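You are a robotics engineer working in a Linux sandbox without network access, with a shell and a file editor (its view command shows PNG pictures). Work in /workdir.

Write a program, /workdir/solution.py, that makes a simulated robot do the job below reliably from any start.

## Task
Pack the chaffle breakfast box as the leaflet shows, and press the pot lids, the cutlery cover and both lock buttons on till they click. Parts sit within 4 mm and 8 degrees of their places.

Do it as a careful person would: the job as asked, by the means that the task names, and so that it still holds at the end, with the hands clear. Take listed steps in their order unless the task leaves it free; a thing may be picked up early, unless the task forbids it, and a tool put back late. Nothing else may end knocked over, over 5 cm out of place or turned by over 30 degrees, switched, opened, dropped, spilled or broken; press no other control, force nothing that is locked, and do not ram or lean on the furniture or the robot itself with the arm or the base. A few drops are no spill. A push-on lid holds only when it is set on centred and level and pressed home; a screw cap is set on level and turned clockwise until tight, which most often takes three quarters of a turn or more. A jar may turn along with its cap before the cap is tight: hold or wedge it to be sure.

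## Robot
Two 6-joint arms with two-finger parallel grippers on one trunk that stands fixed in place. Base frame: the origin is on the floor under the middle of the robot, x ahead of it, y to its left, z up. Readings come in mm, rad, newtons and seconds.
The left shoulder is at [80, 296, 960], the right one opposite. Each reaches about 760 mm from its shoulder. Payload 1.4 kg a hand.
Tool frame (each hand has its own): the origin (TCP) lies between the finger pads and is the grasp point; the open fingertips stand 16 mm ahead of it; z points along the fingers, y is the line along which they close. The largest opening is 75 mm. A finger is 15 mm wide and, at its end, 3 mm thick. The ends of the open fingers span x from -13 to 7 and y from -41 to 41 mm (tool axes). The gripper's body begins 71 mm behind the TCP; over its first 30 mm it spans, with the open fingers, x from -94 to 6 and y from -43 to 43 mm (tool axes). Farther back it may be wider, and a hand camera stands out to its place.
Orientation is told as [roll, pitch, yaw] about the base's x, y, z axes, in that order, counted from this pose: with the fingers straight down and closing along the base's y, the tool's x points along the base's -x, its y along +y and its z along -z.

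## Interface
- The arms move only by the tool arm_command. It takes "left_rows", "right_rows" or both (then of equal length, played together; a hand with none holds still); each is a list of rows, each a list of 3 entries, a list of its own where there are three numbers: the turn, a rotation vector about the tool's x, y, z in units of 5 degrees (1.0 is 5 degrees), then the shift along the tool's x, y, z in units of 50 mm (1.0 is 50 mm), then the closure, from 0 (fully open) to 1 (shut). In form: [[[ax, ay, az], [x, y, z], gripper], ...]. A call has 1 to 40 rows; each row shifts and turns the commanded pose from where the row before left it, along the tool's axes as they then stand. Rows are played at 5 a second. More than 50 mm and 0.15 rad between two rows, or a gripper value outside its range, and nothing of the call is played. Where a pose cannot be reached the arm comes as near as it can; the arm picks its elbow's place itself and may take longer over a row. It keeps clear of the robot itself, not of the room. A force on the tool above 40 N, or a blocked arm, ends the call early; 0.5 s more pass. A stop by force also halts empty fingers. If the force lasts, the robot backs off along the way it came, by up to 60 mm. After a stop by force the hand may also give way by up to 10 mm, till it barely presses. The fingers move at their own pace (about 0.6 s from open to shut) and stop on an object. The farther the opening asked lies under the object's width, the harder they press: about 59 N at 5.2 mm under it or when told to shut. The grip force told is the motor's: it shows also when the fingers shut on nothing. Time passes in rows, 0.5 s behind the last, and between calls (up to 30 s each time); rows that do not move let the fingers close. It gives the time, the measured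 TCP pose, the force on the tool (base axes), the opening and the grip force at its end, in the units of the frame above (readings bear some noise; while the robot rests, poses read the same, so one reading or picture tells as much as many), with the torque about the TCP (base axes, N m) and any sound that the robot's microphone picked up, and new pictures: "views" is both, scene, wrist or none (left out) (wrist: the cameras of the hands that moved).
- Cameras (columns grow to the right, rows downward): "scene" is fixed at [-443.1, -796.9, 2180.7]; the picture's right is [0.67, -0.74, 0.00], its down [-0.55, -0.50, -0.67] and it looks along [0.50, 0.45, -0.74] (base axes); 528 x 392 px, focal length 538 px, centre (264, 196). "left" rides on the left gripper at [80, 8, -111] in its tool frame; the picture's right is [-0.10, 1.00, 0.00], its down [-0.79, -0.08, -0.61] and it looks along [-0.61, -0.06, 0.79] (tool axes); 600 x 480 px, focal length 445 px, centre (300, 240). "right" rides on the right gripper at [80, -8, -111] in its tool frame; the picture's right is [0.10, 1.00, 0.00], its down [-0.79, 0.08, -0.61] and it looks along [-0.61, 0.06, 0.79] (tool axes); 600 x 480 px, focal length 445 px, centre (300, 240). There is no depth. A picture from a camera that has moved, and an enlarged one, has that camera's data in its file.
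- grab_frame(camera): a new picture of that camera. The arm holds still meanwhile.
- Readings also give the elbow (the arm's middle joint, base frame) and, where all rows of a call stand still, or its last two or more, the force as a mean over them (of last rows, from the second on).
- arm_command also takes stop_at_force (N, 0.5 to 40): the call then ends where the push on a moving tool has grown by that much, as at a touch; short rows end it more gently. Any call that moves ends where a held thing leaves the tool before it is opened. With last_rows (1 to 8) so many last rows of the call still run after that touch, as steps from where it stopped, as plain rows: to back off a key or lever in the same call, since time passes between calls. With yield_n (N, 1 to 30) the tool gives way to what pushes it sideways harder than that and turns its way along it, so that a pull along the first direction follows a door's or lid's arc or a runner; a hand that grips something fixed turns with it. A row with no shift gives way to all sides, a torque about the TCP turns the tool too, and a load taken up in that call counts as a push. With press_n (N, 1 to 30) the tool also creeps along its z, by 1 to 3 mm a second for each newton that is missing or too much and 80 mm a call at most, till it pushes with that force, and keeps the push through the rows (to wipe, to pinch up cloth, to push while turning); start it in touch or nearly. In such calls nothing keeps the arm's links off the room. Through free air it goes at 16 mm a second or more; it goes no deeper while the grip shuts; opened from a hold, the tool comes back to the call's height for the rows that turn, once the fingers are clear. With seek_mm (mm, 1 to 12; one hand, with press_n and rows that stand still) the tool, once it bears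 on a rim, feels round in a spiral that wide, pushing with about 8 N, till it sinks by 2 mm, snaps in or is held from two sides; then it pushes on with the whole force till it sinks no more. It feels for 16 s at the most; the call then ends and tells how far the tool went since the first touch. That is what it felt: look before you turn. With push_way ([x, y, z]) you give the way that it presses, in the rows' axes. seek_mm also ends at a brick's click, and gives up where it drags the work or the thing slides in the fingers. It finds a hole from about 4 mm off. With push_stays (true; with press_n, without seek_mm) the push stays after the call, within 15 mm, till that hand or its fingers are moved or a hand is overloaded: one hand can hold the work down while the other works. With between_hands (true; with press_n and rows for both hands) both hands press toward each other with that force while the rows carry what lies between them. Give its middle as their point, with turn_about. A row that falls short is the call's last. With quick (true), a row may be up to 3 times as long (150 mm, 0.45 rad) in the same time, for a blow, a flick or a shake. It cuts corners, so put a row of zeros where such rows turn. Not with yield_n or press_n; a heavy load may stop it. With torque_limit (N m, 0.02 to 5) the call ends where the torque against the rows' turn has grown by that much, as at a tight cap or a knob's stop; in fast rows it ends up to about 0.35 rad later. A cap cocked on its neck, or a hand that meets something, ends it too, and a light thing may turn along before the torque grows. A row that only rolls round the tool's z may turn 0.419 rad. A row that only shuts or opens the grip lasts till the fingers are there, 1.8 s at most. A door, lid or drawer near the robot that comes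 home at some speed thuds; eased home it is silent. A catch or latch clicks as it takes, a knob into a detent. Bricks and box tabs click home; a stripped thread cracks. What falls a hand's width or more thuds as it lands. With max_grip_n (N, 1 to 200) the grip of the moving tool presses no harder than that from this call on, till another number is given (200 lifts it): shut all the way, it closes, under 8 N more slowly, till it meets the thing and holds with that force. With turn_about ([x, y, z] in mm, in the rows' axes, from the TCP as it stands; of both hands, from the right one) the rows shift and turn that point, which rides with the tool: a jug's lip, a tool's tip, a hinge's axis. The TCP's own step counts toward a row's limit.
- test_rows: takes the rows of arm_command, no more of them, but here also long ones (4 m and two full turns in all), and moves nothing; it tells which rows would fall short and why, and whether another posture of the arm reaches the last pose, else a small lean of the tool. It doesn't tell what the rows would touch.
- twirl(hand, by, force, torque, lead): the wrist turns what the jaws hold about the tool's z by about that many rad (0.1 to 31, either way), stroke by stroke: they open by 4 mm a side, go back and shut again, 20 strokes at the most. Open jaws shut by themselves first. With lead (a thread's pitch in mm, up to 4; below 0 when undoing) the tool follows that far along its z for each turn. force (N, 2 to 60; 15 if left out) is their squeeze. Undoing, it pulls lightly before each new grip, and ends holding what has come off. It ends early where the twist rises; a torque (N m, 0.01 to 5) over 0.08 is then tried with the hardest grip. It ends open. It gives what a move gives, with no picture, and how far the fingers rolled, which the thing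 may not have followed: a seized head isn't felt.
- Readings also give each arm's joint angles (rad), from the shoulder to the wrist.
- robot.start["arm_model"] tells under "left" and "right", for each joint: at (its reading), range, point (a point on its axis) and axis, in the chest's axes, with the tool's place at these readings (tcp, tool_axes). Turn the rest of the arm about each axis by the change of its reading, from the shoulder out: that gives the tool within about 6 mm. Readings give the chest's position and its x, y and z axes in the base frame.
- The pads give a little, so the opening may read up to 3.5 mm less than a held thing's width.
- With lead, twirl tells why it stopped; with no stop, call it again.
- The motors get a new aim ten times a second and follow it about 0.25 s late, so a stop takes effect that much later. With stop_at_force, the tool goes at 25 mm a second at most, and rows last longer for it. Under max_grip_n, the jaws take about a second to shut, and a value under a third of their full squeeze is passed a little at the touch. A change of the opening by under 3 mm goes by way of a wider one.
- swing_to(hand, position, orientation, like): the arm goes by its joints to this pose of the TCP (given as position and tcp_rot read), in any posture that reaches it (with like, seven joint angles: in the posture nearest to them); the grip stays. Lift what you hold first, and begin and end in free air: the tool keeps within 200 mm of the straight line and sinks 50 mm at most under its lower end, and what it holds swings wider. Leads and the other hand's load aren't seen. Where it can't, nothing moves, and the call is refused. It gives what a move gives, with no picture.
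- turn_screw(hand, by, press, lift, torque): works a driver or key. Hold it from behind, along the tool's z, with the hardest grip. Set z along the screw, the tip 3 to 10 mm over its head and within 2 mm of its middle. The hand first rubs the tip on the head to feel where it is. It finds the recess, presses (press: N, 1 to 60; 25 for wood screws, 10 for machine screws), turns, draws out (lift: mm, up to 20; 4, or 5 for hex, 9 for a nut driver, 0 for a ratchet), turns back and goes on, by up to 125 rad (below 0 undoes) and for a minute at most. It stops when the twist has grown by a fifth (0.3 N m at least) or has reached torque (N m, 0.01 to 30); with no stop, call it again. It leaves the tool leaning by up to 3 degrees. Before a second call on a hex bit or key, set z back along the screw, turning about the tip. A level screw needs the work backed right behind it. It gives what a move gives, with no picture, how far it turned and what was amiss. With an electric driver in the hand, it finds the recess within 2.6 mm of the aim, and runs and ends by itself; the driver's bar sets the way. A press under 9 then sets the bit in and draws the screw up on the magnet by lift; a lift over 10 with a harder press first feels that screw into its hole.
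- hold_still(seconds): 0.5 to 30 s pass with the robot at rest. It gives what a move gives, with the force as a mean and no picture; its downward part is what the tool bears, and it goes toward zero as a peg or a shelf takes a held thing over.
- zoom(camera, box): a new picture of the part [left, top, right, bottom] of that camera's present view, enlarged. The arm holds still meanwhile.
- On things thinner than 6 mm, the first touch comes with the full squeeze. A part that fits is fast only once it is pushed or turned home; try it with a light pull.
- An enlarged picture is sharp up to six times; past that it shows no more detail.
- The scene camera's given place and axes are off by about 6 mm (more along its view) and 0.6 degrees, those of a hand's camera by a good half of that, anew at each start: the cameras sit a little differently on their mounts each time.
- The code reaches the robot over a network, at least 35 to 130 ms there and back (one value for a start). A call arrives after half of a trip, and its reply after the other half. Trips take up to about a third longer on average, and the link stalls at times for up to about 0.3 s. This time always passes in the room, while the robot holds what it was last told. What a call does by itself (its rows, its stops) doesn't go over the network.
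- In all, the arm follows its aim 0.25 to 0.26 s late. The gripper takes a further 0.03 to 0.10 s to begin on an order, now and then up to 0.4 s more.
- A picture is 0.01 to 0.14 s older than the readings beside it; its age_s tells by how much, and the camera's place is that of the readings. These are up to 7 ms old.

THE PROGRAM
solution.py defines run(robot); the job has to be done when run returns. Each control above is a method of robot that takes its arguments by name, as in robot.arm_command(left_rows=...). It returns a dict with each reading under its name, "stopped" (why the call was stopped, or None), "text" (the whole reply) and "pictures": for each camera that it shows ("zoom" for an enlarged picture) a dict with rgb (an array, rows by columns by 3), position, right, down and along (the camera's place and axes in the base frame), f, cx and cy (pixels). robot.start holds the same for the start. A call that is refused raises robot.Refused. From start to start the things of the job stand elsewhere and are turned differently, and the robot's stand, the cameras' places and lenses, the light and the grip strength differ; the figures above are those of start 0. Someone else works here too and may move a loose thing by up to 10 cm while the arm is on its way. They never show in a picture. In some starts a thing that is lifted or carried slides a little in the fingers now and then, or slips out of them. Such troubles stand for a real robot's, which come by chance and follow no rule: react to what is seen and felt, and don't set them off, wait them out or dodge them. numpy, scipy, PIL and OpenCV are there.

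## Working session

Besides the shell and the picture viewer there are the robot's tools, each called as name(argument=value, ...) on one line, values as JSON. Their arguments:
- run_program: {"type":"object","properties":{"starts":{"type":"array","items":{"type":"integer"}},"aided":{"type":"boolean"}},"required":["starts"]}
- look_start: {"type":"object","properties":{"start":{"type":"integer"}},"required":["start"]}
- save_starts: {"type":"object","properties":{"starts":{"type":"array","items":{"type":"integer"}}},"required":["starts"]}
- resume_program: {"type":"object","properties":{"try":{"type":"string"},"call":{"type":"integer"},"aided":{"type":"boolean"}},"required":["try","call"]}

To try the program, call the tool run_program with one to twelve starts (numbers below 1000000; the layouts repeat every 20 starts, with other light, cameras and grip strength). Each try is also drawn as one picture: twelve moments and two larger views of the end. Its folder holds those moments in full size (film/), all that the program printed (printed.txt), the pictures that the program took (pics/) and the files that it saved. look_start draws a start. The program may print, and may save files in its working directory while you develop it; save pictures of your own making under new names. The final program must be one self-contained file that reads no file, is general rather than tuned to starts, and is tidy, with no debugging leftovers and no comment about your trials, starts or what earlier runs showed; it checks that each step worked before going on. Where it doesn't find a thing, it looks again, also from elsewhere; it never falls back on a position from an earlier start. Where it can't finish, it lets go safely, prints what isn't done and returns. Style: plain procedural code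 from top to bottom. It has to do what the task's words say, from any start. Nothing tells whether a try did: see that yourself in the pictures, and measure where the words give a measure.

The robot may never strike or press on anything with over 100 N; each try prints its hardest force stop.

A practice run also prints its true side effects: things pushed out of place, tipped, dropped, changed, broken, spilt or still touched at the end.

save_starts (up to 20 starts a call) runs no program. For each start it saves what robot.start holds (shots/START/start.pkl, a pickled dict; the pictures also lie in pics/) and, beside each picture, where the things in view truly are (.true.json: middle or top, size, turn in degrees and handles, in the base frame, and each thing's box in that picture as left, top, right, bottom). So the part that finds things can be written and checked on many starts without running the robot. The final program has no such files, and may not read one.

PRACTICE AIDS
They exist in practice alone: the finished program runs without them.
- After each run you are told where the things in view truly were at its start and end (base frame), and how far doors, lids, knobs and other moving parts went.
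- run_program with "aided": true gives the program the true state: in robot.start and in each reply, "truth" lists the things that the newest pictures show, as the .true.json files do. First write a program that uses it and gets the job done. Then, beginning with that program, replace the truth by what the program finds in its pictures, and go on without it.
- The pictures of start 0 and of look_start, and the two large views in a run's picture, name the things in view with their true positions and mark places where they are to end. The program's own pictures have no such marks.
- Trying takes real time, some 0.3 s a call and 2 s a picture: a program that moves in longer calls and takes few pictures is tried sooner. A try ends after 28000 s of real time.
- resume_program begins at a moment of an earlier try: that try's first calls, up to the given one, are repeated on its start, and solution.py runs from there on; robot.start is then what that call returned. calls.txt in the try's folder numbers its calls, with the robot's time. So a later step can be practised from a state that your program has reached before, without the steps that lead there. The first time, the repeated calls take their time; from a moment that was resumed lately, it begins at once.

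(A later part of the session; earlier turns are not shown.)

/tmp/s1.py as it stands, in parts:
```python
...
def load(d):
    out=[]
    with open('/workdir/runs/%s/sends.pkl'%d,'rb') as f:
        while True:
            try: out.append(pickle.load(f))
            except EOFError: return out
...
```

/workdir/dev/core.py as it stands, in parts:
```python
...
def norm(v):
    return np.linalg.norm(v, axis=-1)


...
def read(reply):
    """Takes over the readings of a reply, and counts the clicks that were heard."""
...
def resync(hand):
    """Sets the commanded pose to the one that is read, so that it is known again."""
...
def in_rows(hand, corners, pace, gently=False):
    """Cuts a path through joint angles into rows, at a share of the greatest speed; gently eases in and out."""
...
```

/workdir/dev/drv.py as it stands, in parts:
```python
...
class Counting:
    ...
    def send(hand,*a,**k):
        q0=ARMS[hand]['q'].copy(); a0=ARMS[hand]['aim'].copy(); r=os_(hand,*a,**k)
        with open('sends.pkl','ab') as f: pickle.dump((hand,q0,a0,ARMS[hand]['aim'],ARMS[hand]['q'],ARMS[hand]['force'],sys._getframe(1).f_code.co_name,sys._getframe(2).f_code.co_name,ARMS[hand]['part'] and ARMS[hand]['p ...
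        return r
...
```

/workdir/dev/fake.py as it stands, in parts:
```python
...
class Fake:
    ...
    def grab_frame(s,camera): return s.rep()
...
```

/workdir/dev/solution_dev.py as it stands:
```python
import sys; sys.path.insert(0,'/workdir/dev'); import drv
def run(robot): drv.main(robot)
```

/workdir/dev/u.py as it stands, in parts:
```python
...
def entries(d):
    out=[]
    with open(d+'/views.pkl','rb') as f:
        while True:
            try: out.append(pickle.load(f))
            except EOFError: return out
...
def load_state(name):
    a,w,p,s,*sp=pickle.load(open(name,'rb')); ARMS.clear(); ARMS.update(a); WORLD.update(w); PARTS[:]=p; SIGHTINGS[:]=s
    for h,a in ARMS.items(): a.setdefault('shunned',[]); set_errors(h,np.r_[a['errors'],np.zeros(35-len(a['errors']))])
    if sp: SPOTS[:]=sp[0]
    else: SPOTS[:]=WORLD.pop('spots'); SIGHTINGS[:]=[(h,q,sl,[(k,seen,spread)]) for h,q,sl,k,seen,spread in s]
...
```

```bash
cd /workdir; python3 - <<'EOF'
import json,glob,cv2,numpy as np
fs=[f for f in sorted(glob.glob('/workdir/runs/024_start25/pics/*_left.json'))][-16:]
ims=[]
for f in fs:
    j=json.load(open(f)); print(f[-13:],j['position'],j['along'],j['right'])
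    ims.append(cv2.resize(cv2.imread(f[:-4]+'png'),(360,288)))
cv2.imwrite('/tmp/m.png',np.vstack([np.hstack(ims[k:k+4]) for k in (0,4,8,12)]))
EOF
```

```text
250_left.json [624.2, 182.5, 987.5] [0.2158, 0.0897, -0.9723] [-0.95, -0.2109, -0.2303]
251_left.json [624.6, 182.3, 988.5] [0.2188, 0.0899, -0.9716] [-0.9492, -0.211, -0.2332]
253_left.json [625.3, 182.5, 990.9] [0.226, 0.0897, -0.97] [-0.9476, -0.2108, -0.2402]
255_left.json [625.4, 182.5, 991.0] [0.2263, 0.0897, -0.9699] [-0.9475, -0.2108, -0.2405]
259_left.json [626.7, 327.0, 883.6] [0.2772, -0.955, -0.1061] [0.931, 0.2397, 0.2756]
260_left.json [625.4, 326.8, 882.6] [0.2767, -0.9549, -0.1075] [0.9321, 0.2395, 0.2716]
262_left.json [627.5, 327.0, 885.8] [0.2777, -0.955, -0.1041] [0.9295, 0.2398, 0.2803]
265_left.json [627.6, 327.0, 885.9] [0.2778, -0.9549, -0.104] [0.9295, 0.2399, 0.2805]
269_left.json [623.5, 181.0, 990.2] [0.2196, 0.0914, -0.9713] [-0.949, -0.211, -0.2344]
270_left.json [623.6, 181.0, 990.5] [0.2205, 0.0914, -0.9711] [-0.9488, -0.211, -0.2353]
272_left.json [624.2, 181.1, 993.0] [0.2283, 0.0915, -0.9692] [-0.9467, -0.2114, -0.243]
274_left.json [624.2, 181.1, 993.1] [0.2286, 0.0915, -0.9692] [-0.9466, -0.2115, -0.2433]
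279_left.json [656.3, 262.7, 884.7] [0.2354, -0.9603, 0.1499] [0.9, 0.2736, 0.3395]
280_left.json [657.2, 263.1, 885.8] [0.2349, -0.9602, 0.1514] [0.8987, 0.2739, 0.3426]
282_left.json [658.6, 262.9, 888.5] [0.2336, -0.9601, 0.1541] [0.8961, 0.2741, 0.3492]
284_left.json [658.7, 262.9, 888.6] [0.2336, -0.9601, 0.1543] [0.8959, 0.2742, 0.3496]
```

View /tmp/m.png

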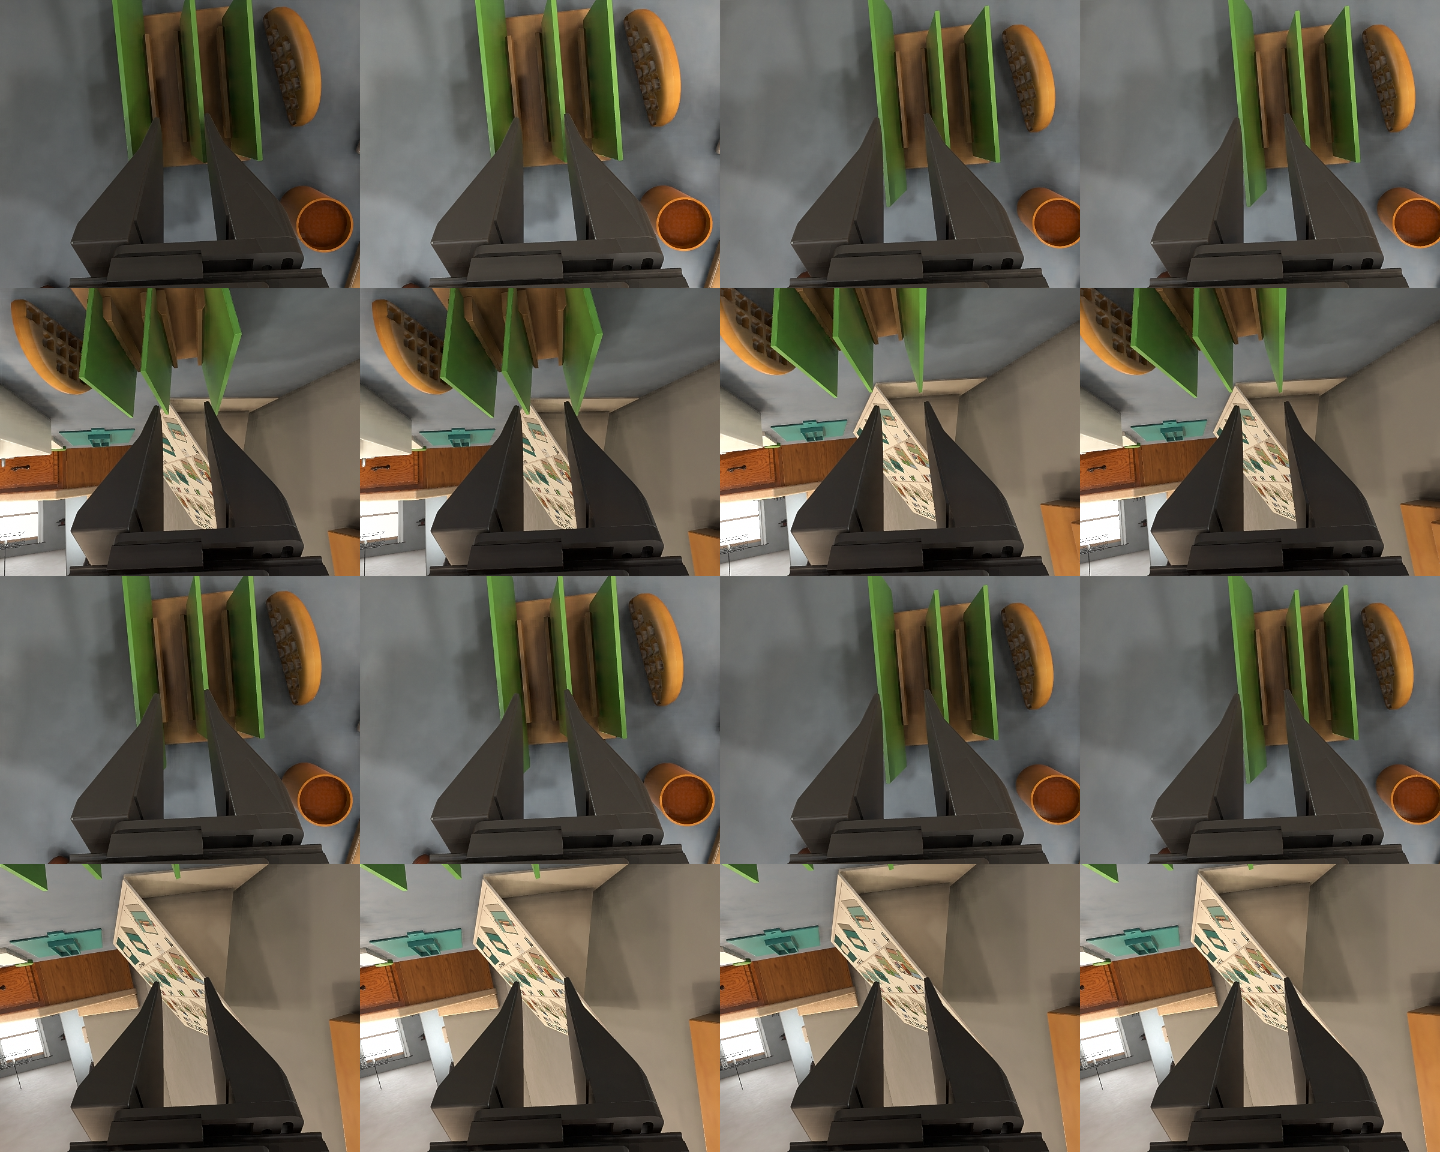

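```bash
cd /workdir
cat > solution.py <<'EOF'
import sys; sys.path.insert(0,'/workdir/dev')
import drv; from drv import *
def run(robot):
    load_state('/workdir/states/start5/state.pkl'); E=entries('/workdir/runs/023_start25'); WORLD['robot']=robot
    for a in ARMS.values(): a['sag']=np.zeros(6)
    core.read(robot.start); h='left'; ARMS[h]['closure']=1-25/75; core.resync(h); q0=ARMS[h]['q'].copy()
    def shots(tag,t0):
        ims=[]; zs=[]
        for k in range(14):
            if k==13: t1=robot.hold_still(seconds=1)['t']-1
            r=robot.grab_frame(camera=h); p=r['pictures'][h]; ims.append(cv2.cvtColor(p['rgb'],cv2.COLOR_RGB2GRAY).astype(np.float32)[:200]); zs.append(p['position'][2])
        print(tag,'dt %.2f'%((t1-t0)/13),[round(cv2.phaseCorrelate(i,ims[-1])[0][0]) for i in ims[:-1]],np.round(np.array(zs[:-1])-zs[-1],1))
        return r
    for i,pace,gently,rest in ((60,1,False,0),(60,0.5,True,0),(60,1,False,4)):
        q=E[i]['states'][h][0]
        r=send(h,in_rows(h,[ARMS[h]['aim'],q],pace,gently),rest)
        r=shots('%d %s'%(i,gently),r['t'])
        if rest: break
        send(h,in_rows(h,[ARMS[h]['aim'],ARMS[h]['aim']-[0,0.2,0,0,0,0],q0],0.7),1)
    print([t for t in r['truth'] if 'divider' in t['name']])
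    z=robot.zoom(camera=h,box=[200,20,480,244]); cv2.imwrite('/tmp/z1.png',z['pictures']['zoom']['rgb'][...,::-1])
    send(h,in_rows(h,[ARMS[h]['aim'],E[72]['states'][h][0]-[0,0.03,0,0,0,0]],0.5),4)
    z=robot.zoom(camera=h,box=[100,0,400,240]); cv2.imwrite('/tmp/z2.png',z['pictures']['zoom']['rgb'][...,::-1])
    cv2.imwrite('/tmp/m.png',np.hstack([cv2.imread('/tmp/z1.png'),cv2.imread('/tmp/z2.png')]))
EOF
```

```text
(no output)
```

resume_program(try="023_start25", call=212, aided=true)

```text
start 25: the program ran to its end; ended at 339 s after 55 calls; force stops 0; side effects: none; picture: runs/025_start25/film.png
truly, at the start (base frame, mm): breakfast box middle [584.0, -93.0, 778.0], turned -84.0 degrees; long divider middle [708.0, 158.0, 775.0], turned -91.0 degrees; short divider middle [676.0, 158.0, 775.0], turned -91.0 degrees; short divider middle [644.0, 159.0, 775.0], turned -91.0 degrees; ice pack middle [606.0, 343.0, 766.0], turned 87.0 degrees; chaffle half middle [317.0, 174.0, 763.0], turned -92.0 degrees; chaffle half middle [579.0, 121.0, 763.0], turned 120.0 degrees; chaffle half middle [422.0, 209.0, 749.0], turned -29.0 degrees; chaffle half middle [534.0, 355.0, 763.0], turned 128.0 degrees; sausage link middle [690.0, 373.0, 750.0], turned -33.0 degrees; sausage link middle [340.0, 320.0, 750.0], turned 34.0 degrees; syrup pot middle [400.0, -28.0, 759.0], turned 178.0 degrees; cream cheese pot middle [401.0, -87.0, 759.0], turned 97.0 degrees; breakfast box lid middle [595.0, -403.0, 748.0], turned -89.0 degrees; travel fork middle [394.0, -466.0, 744.0], turned -83.0 degrees; travel spoon middle [333.0, -470.0, 744.0], turned 103.0 degrees
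truly, at the end (base frame, mm): breakfast box middle [424.0, -77.0, 778.0], turned -85.0 degrees; long divider middle [681.0, 167.0, 775.0], turned -70.0 degrees; short divider middle [646.0, 155.0, 775.0], turned -70.0 degrees; short divider middle [616.0, 145.0, 775.0], turned -70.0 degrees; ice pack middle [606.0, 343.0, 766.0], turned 87.0 degrees; chaffle half middle [317.0, 174.0, 763.0], turned -92.0 degrees; chaffle half middle [579.0, 121.0, 763.0], turned 120.0 degrees; chaffle half middle [422.0, 209.0, 749.0], turned -29.0 degrees; sausage link middle [690.0, 373.0, 750.0], turned -33.0 degrees; sausage link middle [340.0, 320.0, 750.0], turned 34.0 degrees; syrup pot middle [534.0, 225.0, 759.0], turned -143.0 degrees; cream cheese pot middle [370.0, -277.0, 759.0], turned 79.0 degrees; breakfast box lid middle [595.0, -403.0, 748.0], turned -89.0 degrees; travel fork middle [394.0, -466.0, 744.0], turned -83.0 degrees; travel spoon middle [333.0, -470.0, 744.0], turned 103.0 degrees; pot lid middle [468.0, -561.0, 745.0], turned -82.0 degrees
60 False dt 0.15 [23, 26, 22, 20, 16, 11, 10, 11, 6, 1, 0, 0, 0] [ 2.8 -0.4 -1.2 -0.9 -0.6 -3.3 -6.  -3.4 -0.7 -0.4 -0.4 -0.4 -0.4]
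60 True dt 0.15 [7, 0, 0, 2, 0, 0, 0, 0, 0, 0, 0, 0, 0] [-4.6 -4.5 -1.8 -0.3 -0.2 -0.1 -0.1 -0.1 -0.1 -0.1 -0.1  0.   0. ]
60 False dt 0.14 [4, 4, 1, 0, 0, 0, 0, 0, 0, 0, 0, 0, 0] [-1.9 -0.4  0.   0.   0.   0.   0.   0.   0.   0.1  0.1  0.1  0.1]
[{'name': 'long divider', 'centre': [681.0, 167.0, 775.0], 'size': [157.0, 3.0, 54.0], 'yaw': -70.0, 'tilt': 8, 'foot_top_z': [748.0, 802.0]}, {'name': 'short divider', 'centre': [646.0, 155.0, 775.0], 'size': [103.0, 3.0, 54.0], 'yaw': -70.0, 'tilt': 8, 'foot_top_z': [748.0, 802.0]}, {'name': 'short divider', 'centre': [616.0, 145.0, 775.0], 'size': [103.0, 3.0, 54.0], 'yaw': -70.0, 'tilt': 8, 'foot_top_z': [748.0, 802.0]}]
```

View /tmp/m.png

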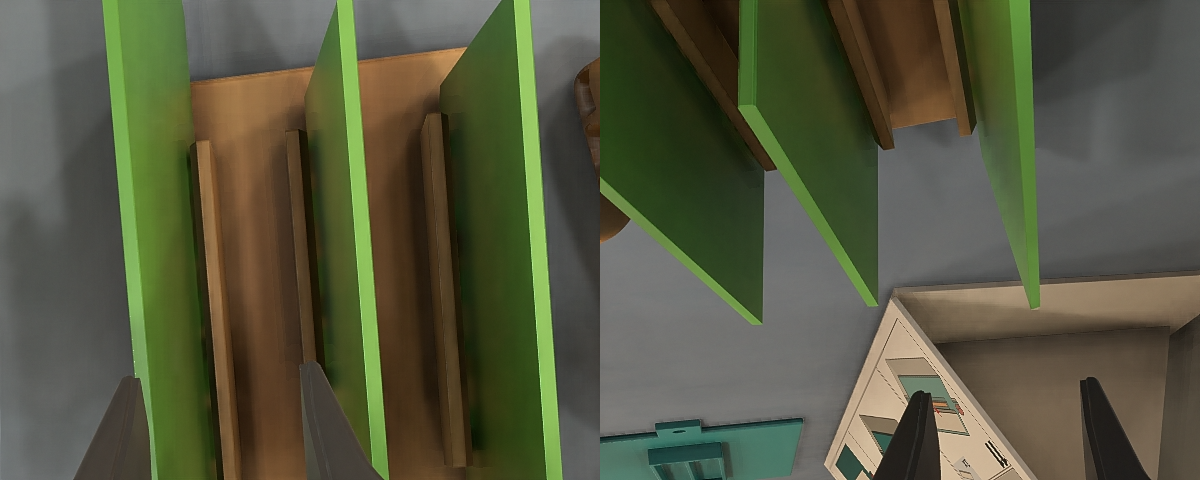

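```bash
cd /workdir
cat > solution.py <<'EOF'
import sys; sys.path.insert(0,'/workdir/dev')
import drv; from drv import *
def run(robot):
    load_state('/workdir/states/start5/state.pkl'); WORLD['robot']=robot
    for a in ARMS.values(): a['sag']=np.zeros(6)
    core.read(robot.start); h='left'; ARMS[h]['closure']=1-25/75; core.resync(h); q0=ARMS[h]['q'].copy()
    def flow(a,b):
        p=cv2.goodFeaturesToTrack(b,80,0.02,10,mask=(np.indices(b.shape)[0]<190).astype(np.uint8))
        n,ok,_=cv2.calcOpticalFlowPyrLK(b,a,p,None,winSize=(31,31),maxLevel=4); return round(float(np.median(norm((n-p)[ok[:,0]>0]))),1)
    def shots(tag):
        ims=[]
        for k in range(5):
            r=robot.grab_frame(camera=h); p=r['pictures'][h]; ims.append(cv2.cvtColor(p['rgb'],cv2.COLOR_RGB2GRAY))
            if k<4: r=core.read(robot.hold_still(seconds=0.5)); qs.append(np.array(r['left_joint angles']))
        print(tag,[flow(i,ims[-1]) for i in ims[:-1]],'raw-final',np.degrees(qs[0]-qs[-1]).round(1),np.degrees(qs[1]-qs[-1]).round(1))
    H=np.array([0.1,0.1,1.8,1.2,1.57,0.2])
    for q,pace,gently in ((H,1,0),([0.1,0.65,0.7,1.35,1.57,0.2],1,0),(H,1,0),([0.1,0.75,1.7,0.5,1.57,0.2],1,0),(H,1,0),([0.1,1.05,1.05,0.6,1.57,0.2],1,0),(H,1,0),([0.,1.1,0.6,0.8,1.57,1.9],1,0),(H,1,0),([0.,1.1,0.6,0.8,1.57,1.9],0.7,1),(H,1,0),([0.,1.1,0.6,0.8,1.57,1.9],0.5,1)):
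        q=np.array(q); rows=in_rows(h,[ARMS[h]['aim'],q],pace,gently); r=send(h,rows,1); qs=[np.array(r['left_joint angles'])]
        shots('%s %s n%d z%.0f'%(q[1:3],pace,len(rows),r['left_position'][2]))
EOF
```

```text
(no output)
```

resume_program(try="023_start25", call=212)

```text
start 25: the program ran to its end; ended at 400 s after 121 calls; force stops 0; side effects: none; picture: runs/026_start25/film.png
truly, at the start (base frame, mm): breakfast box middle [584.0, -93.0, 778.0], turned -84.0 degrees; long divider middle [708.0, 158.0, 775.0], turned -91.0 degrees; short divider middle [676.0, 158.0, 775.0], turned -91.0 degrees; short divider middle [644.0, 159.0, 775.0], turned -91.0 degrees; ice pack middle [606.0, 343.0, 766.0], turned 87.0 degrees; chaffle half middle [317.0, 174.0, 763.0], turned -92.0 degrees; chaffle half middle [579.0, 121.0, 763.0], turned 120.0 degrees; chaffle half middle [422.0, 209.0, 749.0], turned -29.0 degrees; chaffle half middle [534.0, 355.0, 763.0], turned 128.0 degrees; sausage link middle [690.0, 373.0, 750.0], turned -33.0 degrees; sausage link middle [340.0, 320.0, 750.0], turned 34.0 degrees; syrup pot middle [400.0, -28.0, 759.0], turned 178.0 degrees; cream cheese pot middle [401.0, -87.0, 759.0], turned 97.0 degrees; breakfast box lid middle [595.0, -403.0, 748.0], turned -89.0 degrees; travel fork middle [394.0, -466.0, 744.0], turned -83.0 degrees; travel spoon middle [333.0, -470.0, 744.0], turned 103.0 degrees
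truly, at the end (base frame, mm): breakfast box middle [424.0, -77.0, 778.0], turned -85.0 degrees; long divider middle [681.0, 167.0, 775.0], turned -70.0 degrees; short divider middle [646.0, 155.0, 775.0], turned -70.0 degrees; short divider middle [616.0, 145.0, 775.0], turned -70.0 degrees; ice pack middle [606.0, 343.0, 766.0], turned 87.0 degrees; chaffle half middle [317.0, 174.0, 763.0], turned -92.0 degrees; chaffle half middle [579.0, 121.0, 763.0], turned 120.0 degrees; chaffle half middle [422.0, 209.0, 749.0], turned -29.0 degrees; sausage link middle [690.0, 373.0, 750.0], turned -33.0 degrees; sausage link middle [340.0, 320.0, 750.0], turned 34.0 degrees; cream cheese pot middle [370.0, -277.0, 759.0], turned 79.0 degrees; breakfast box lid middle [595.0, -403.0, 748.0], turned -89.0 degrees; travel fork middle [394.0, -466.0, 744.0], turned -83.0 degrees; travel spoon middle [333.0, -470.0, 744.0], turned 103.0 degrees; pot lid middle [468.0, -561.0, 745.0], turned -82.0 degrees; pot lid middle [356.0, -346.0, 745.0], turned -156.0 degrees
[0.1 1.8] 1 n9 z956 [0.4, 0.6, 0.2, 0.4] raw-final [0.  0.  0.  0.  0.  0.1 0. ] [0. 0. 0. 0. 0. 0. 0.]
[0.65 0.7 ] 1 n5 z1043 [33.0, 0.9, 0.5, 0.3] raw-final [ 0.1 -0.2  0.   0.2  0.  -0.1  0. ] [ 0.  -0.1  0.   0.2  0.   0.   0. ]
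[0.1 1.8] 1 n5 z958 [22.4, 0.5, 0.5, 0.4] raw-final [ 0.   0.   0.   0.  -0.1  0.   0. ] [ 0.   0.   0.  -0.1  0.   0.   0. ]
[0.75 1.7 ] 1 n6 z768 [0.6, 0.5, 0.5, 0.6] raw-final [0.  0.  0.  0.  0.  0.1 0.1] [0. 0. 0. 0. 0. 0. 0.]
[0.1 1.8] 1 n6 z958 [0.6, 0.3, 0.2, 0.4] raw-final [0. 0. 0. 0. 0. 0. 0.] [0. 0. 0. 0. 0. 0. 0.]
[1.05 1.05] 1 n8 z784 [1.6, 1.0, 0.8, 1.2] raw-final [ 0.  -0.1  0.   0.1 -0.1 -0.1  0. ] [ 0.  -0.1  0.   0.1 -0.1  0.   0. ]
[0.1 1.8] 1 n8 z959 [0.3, 0.8, 0.4, 0.4] raw-final [0. 0. 0. 0. 0. 0. 0.] [0. 0. 0. 0. 0. 0. 0.]
[1.1 0.6] 1 n14 z931 [20.7, 1.8, 11.4, 1.0] raw-final [ 0.  -0.2  0.   0.6 -0.7  0.   0. ] [ 0.  -0.1  0.   0.1  0.   0.   0. ]
[0.1 1.8] 1 n14 z960 [25.9, 2.2, 1.2, 0.6] raw-final [-0.1  0.   0.  -0.3 -0.1 -0.1  0. ] [0. 0. 0. 0. 0. 0. 0.]
[1.1 0.6] 0.7 n21 z924 [32.3, 4.2, 1.3, 1.7] raw-final [ 0.   0.   0.  -0.3  0.   0.   0. ] [0.  0.  0.  0.1 0.  0.  0. ]
[0.1 1.8] 1 n14 z963 [35.1, 5.1, 4.9, 0.3] raw-final [-0.1  0.   0.  -0.9 -0.1  0.   0. ] [-0.1  0.   0.  -0.4  0.   0.   0. ]
[1.1 0.6] 0.5 n29 z922 [6.7, 3.8, 2.6, 20.8] raw-final [0.  0.  0.  0.4 0.  0.  0. ] [0.  0.  0.  0.1 0.  0.  0. ]
```

```bash
cd /workdir; cp dev/solution_dev.py solution.py; cat solution.py; wc -l src/*
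```

```text
import sys; sys.path.insert(0,'/workdir/dev'); import drv
def run(robot): drv.main(robot)
   145 src/a_geometry.py
   126 src/b_models.py
   232 src/c_arm.py
   201 src/d_space.py
   346 src/e_vision.py
   140 src/f_looking.py
   211 src/g_finding.py
   334 src/h_grips.py
   270 src/i_observing.py
   357 src/j_handling.py
   321 src/k_job.py
  2683 total
```

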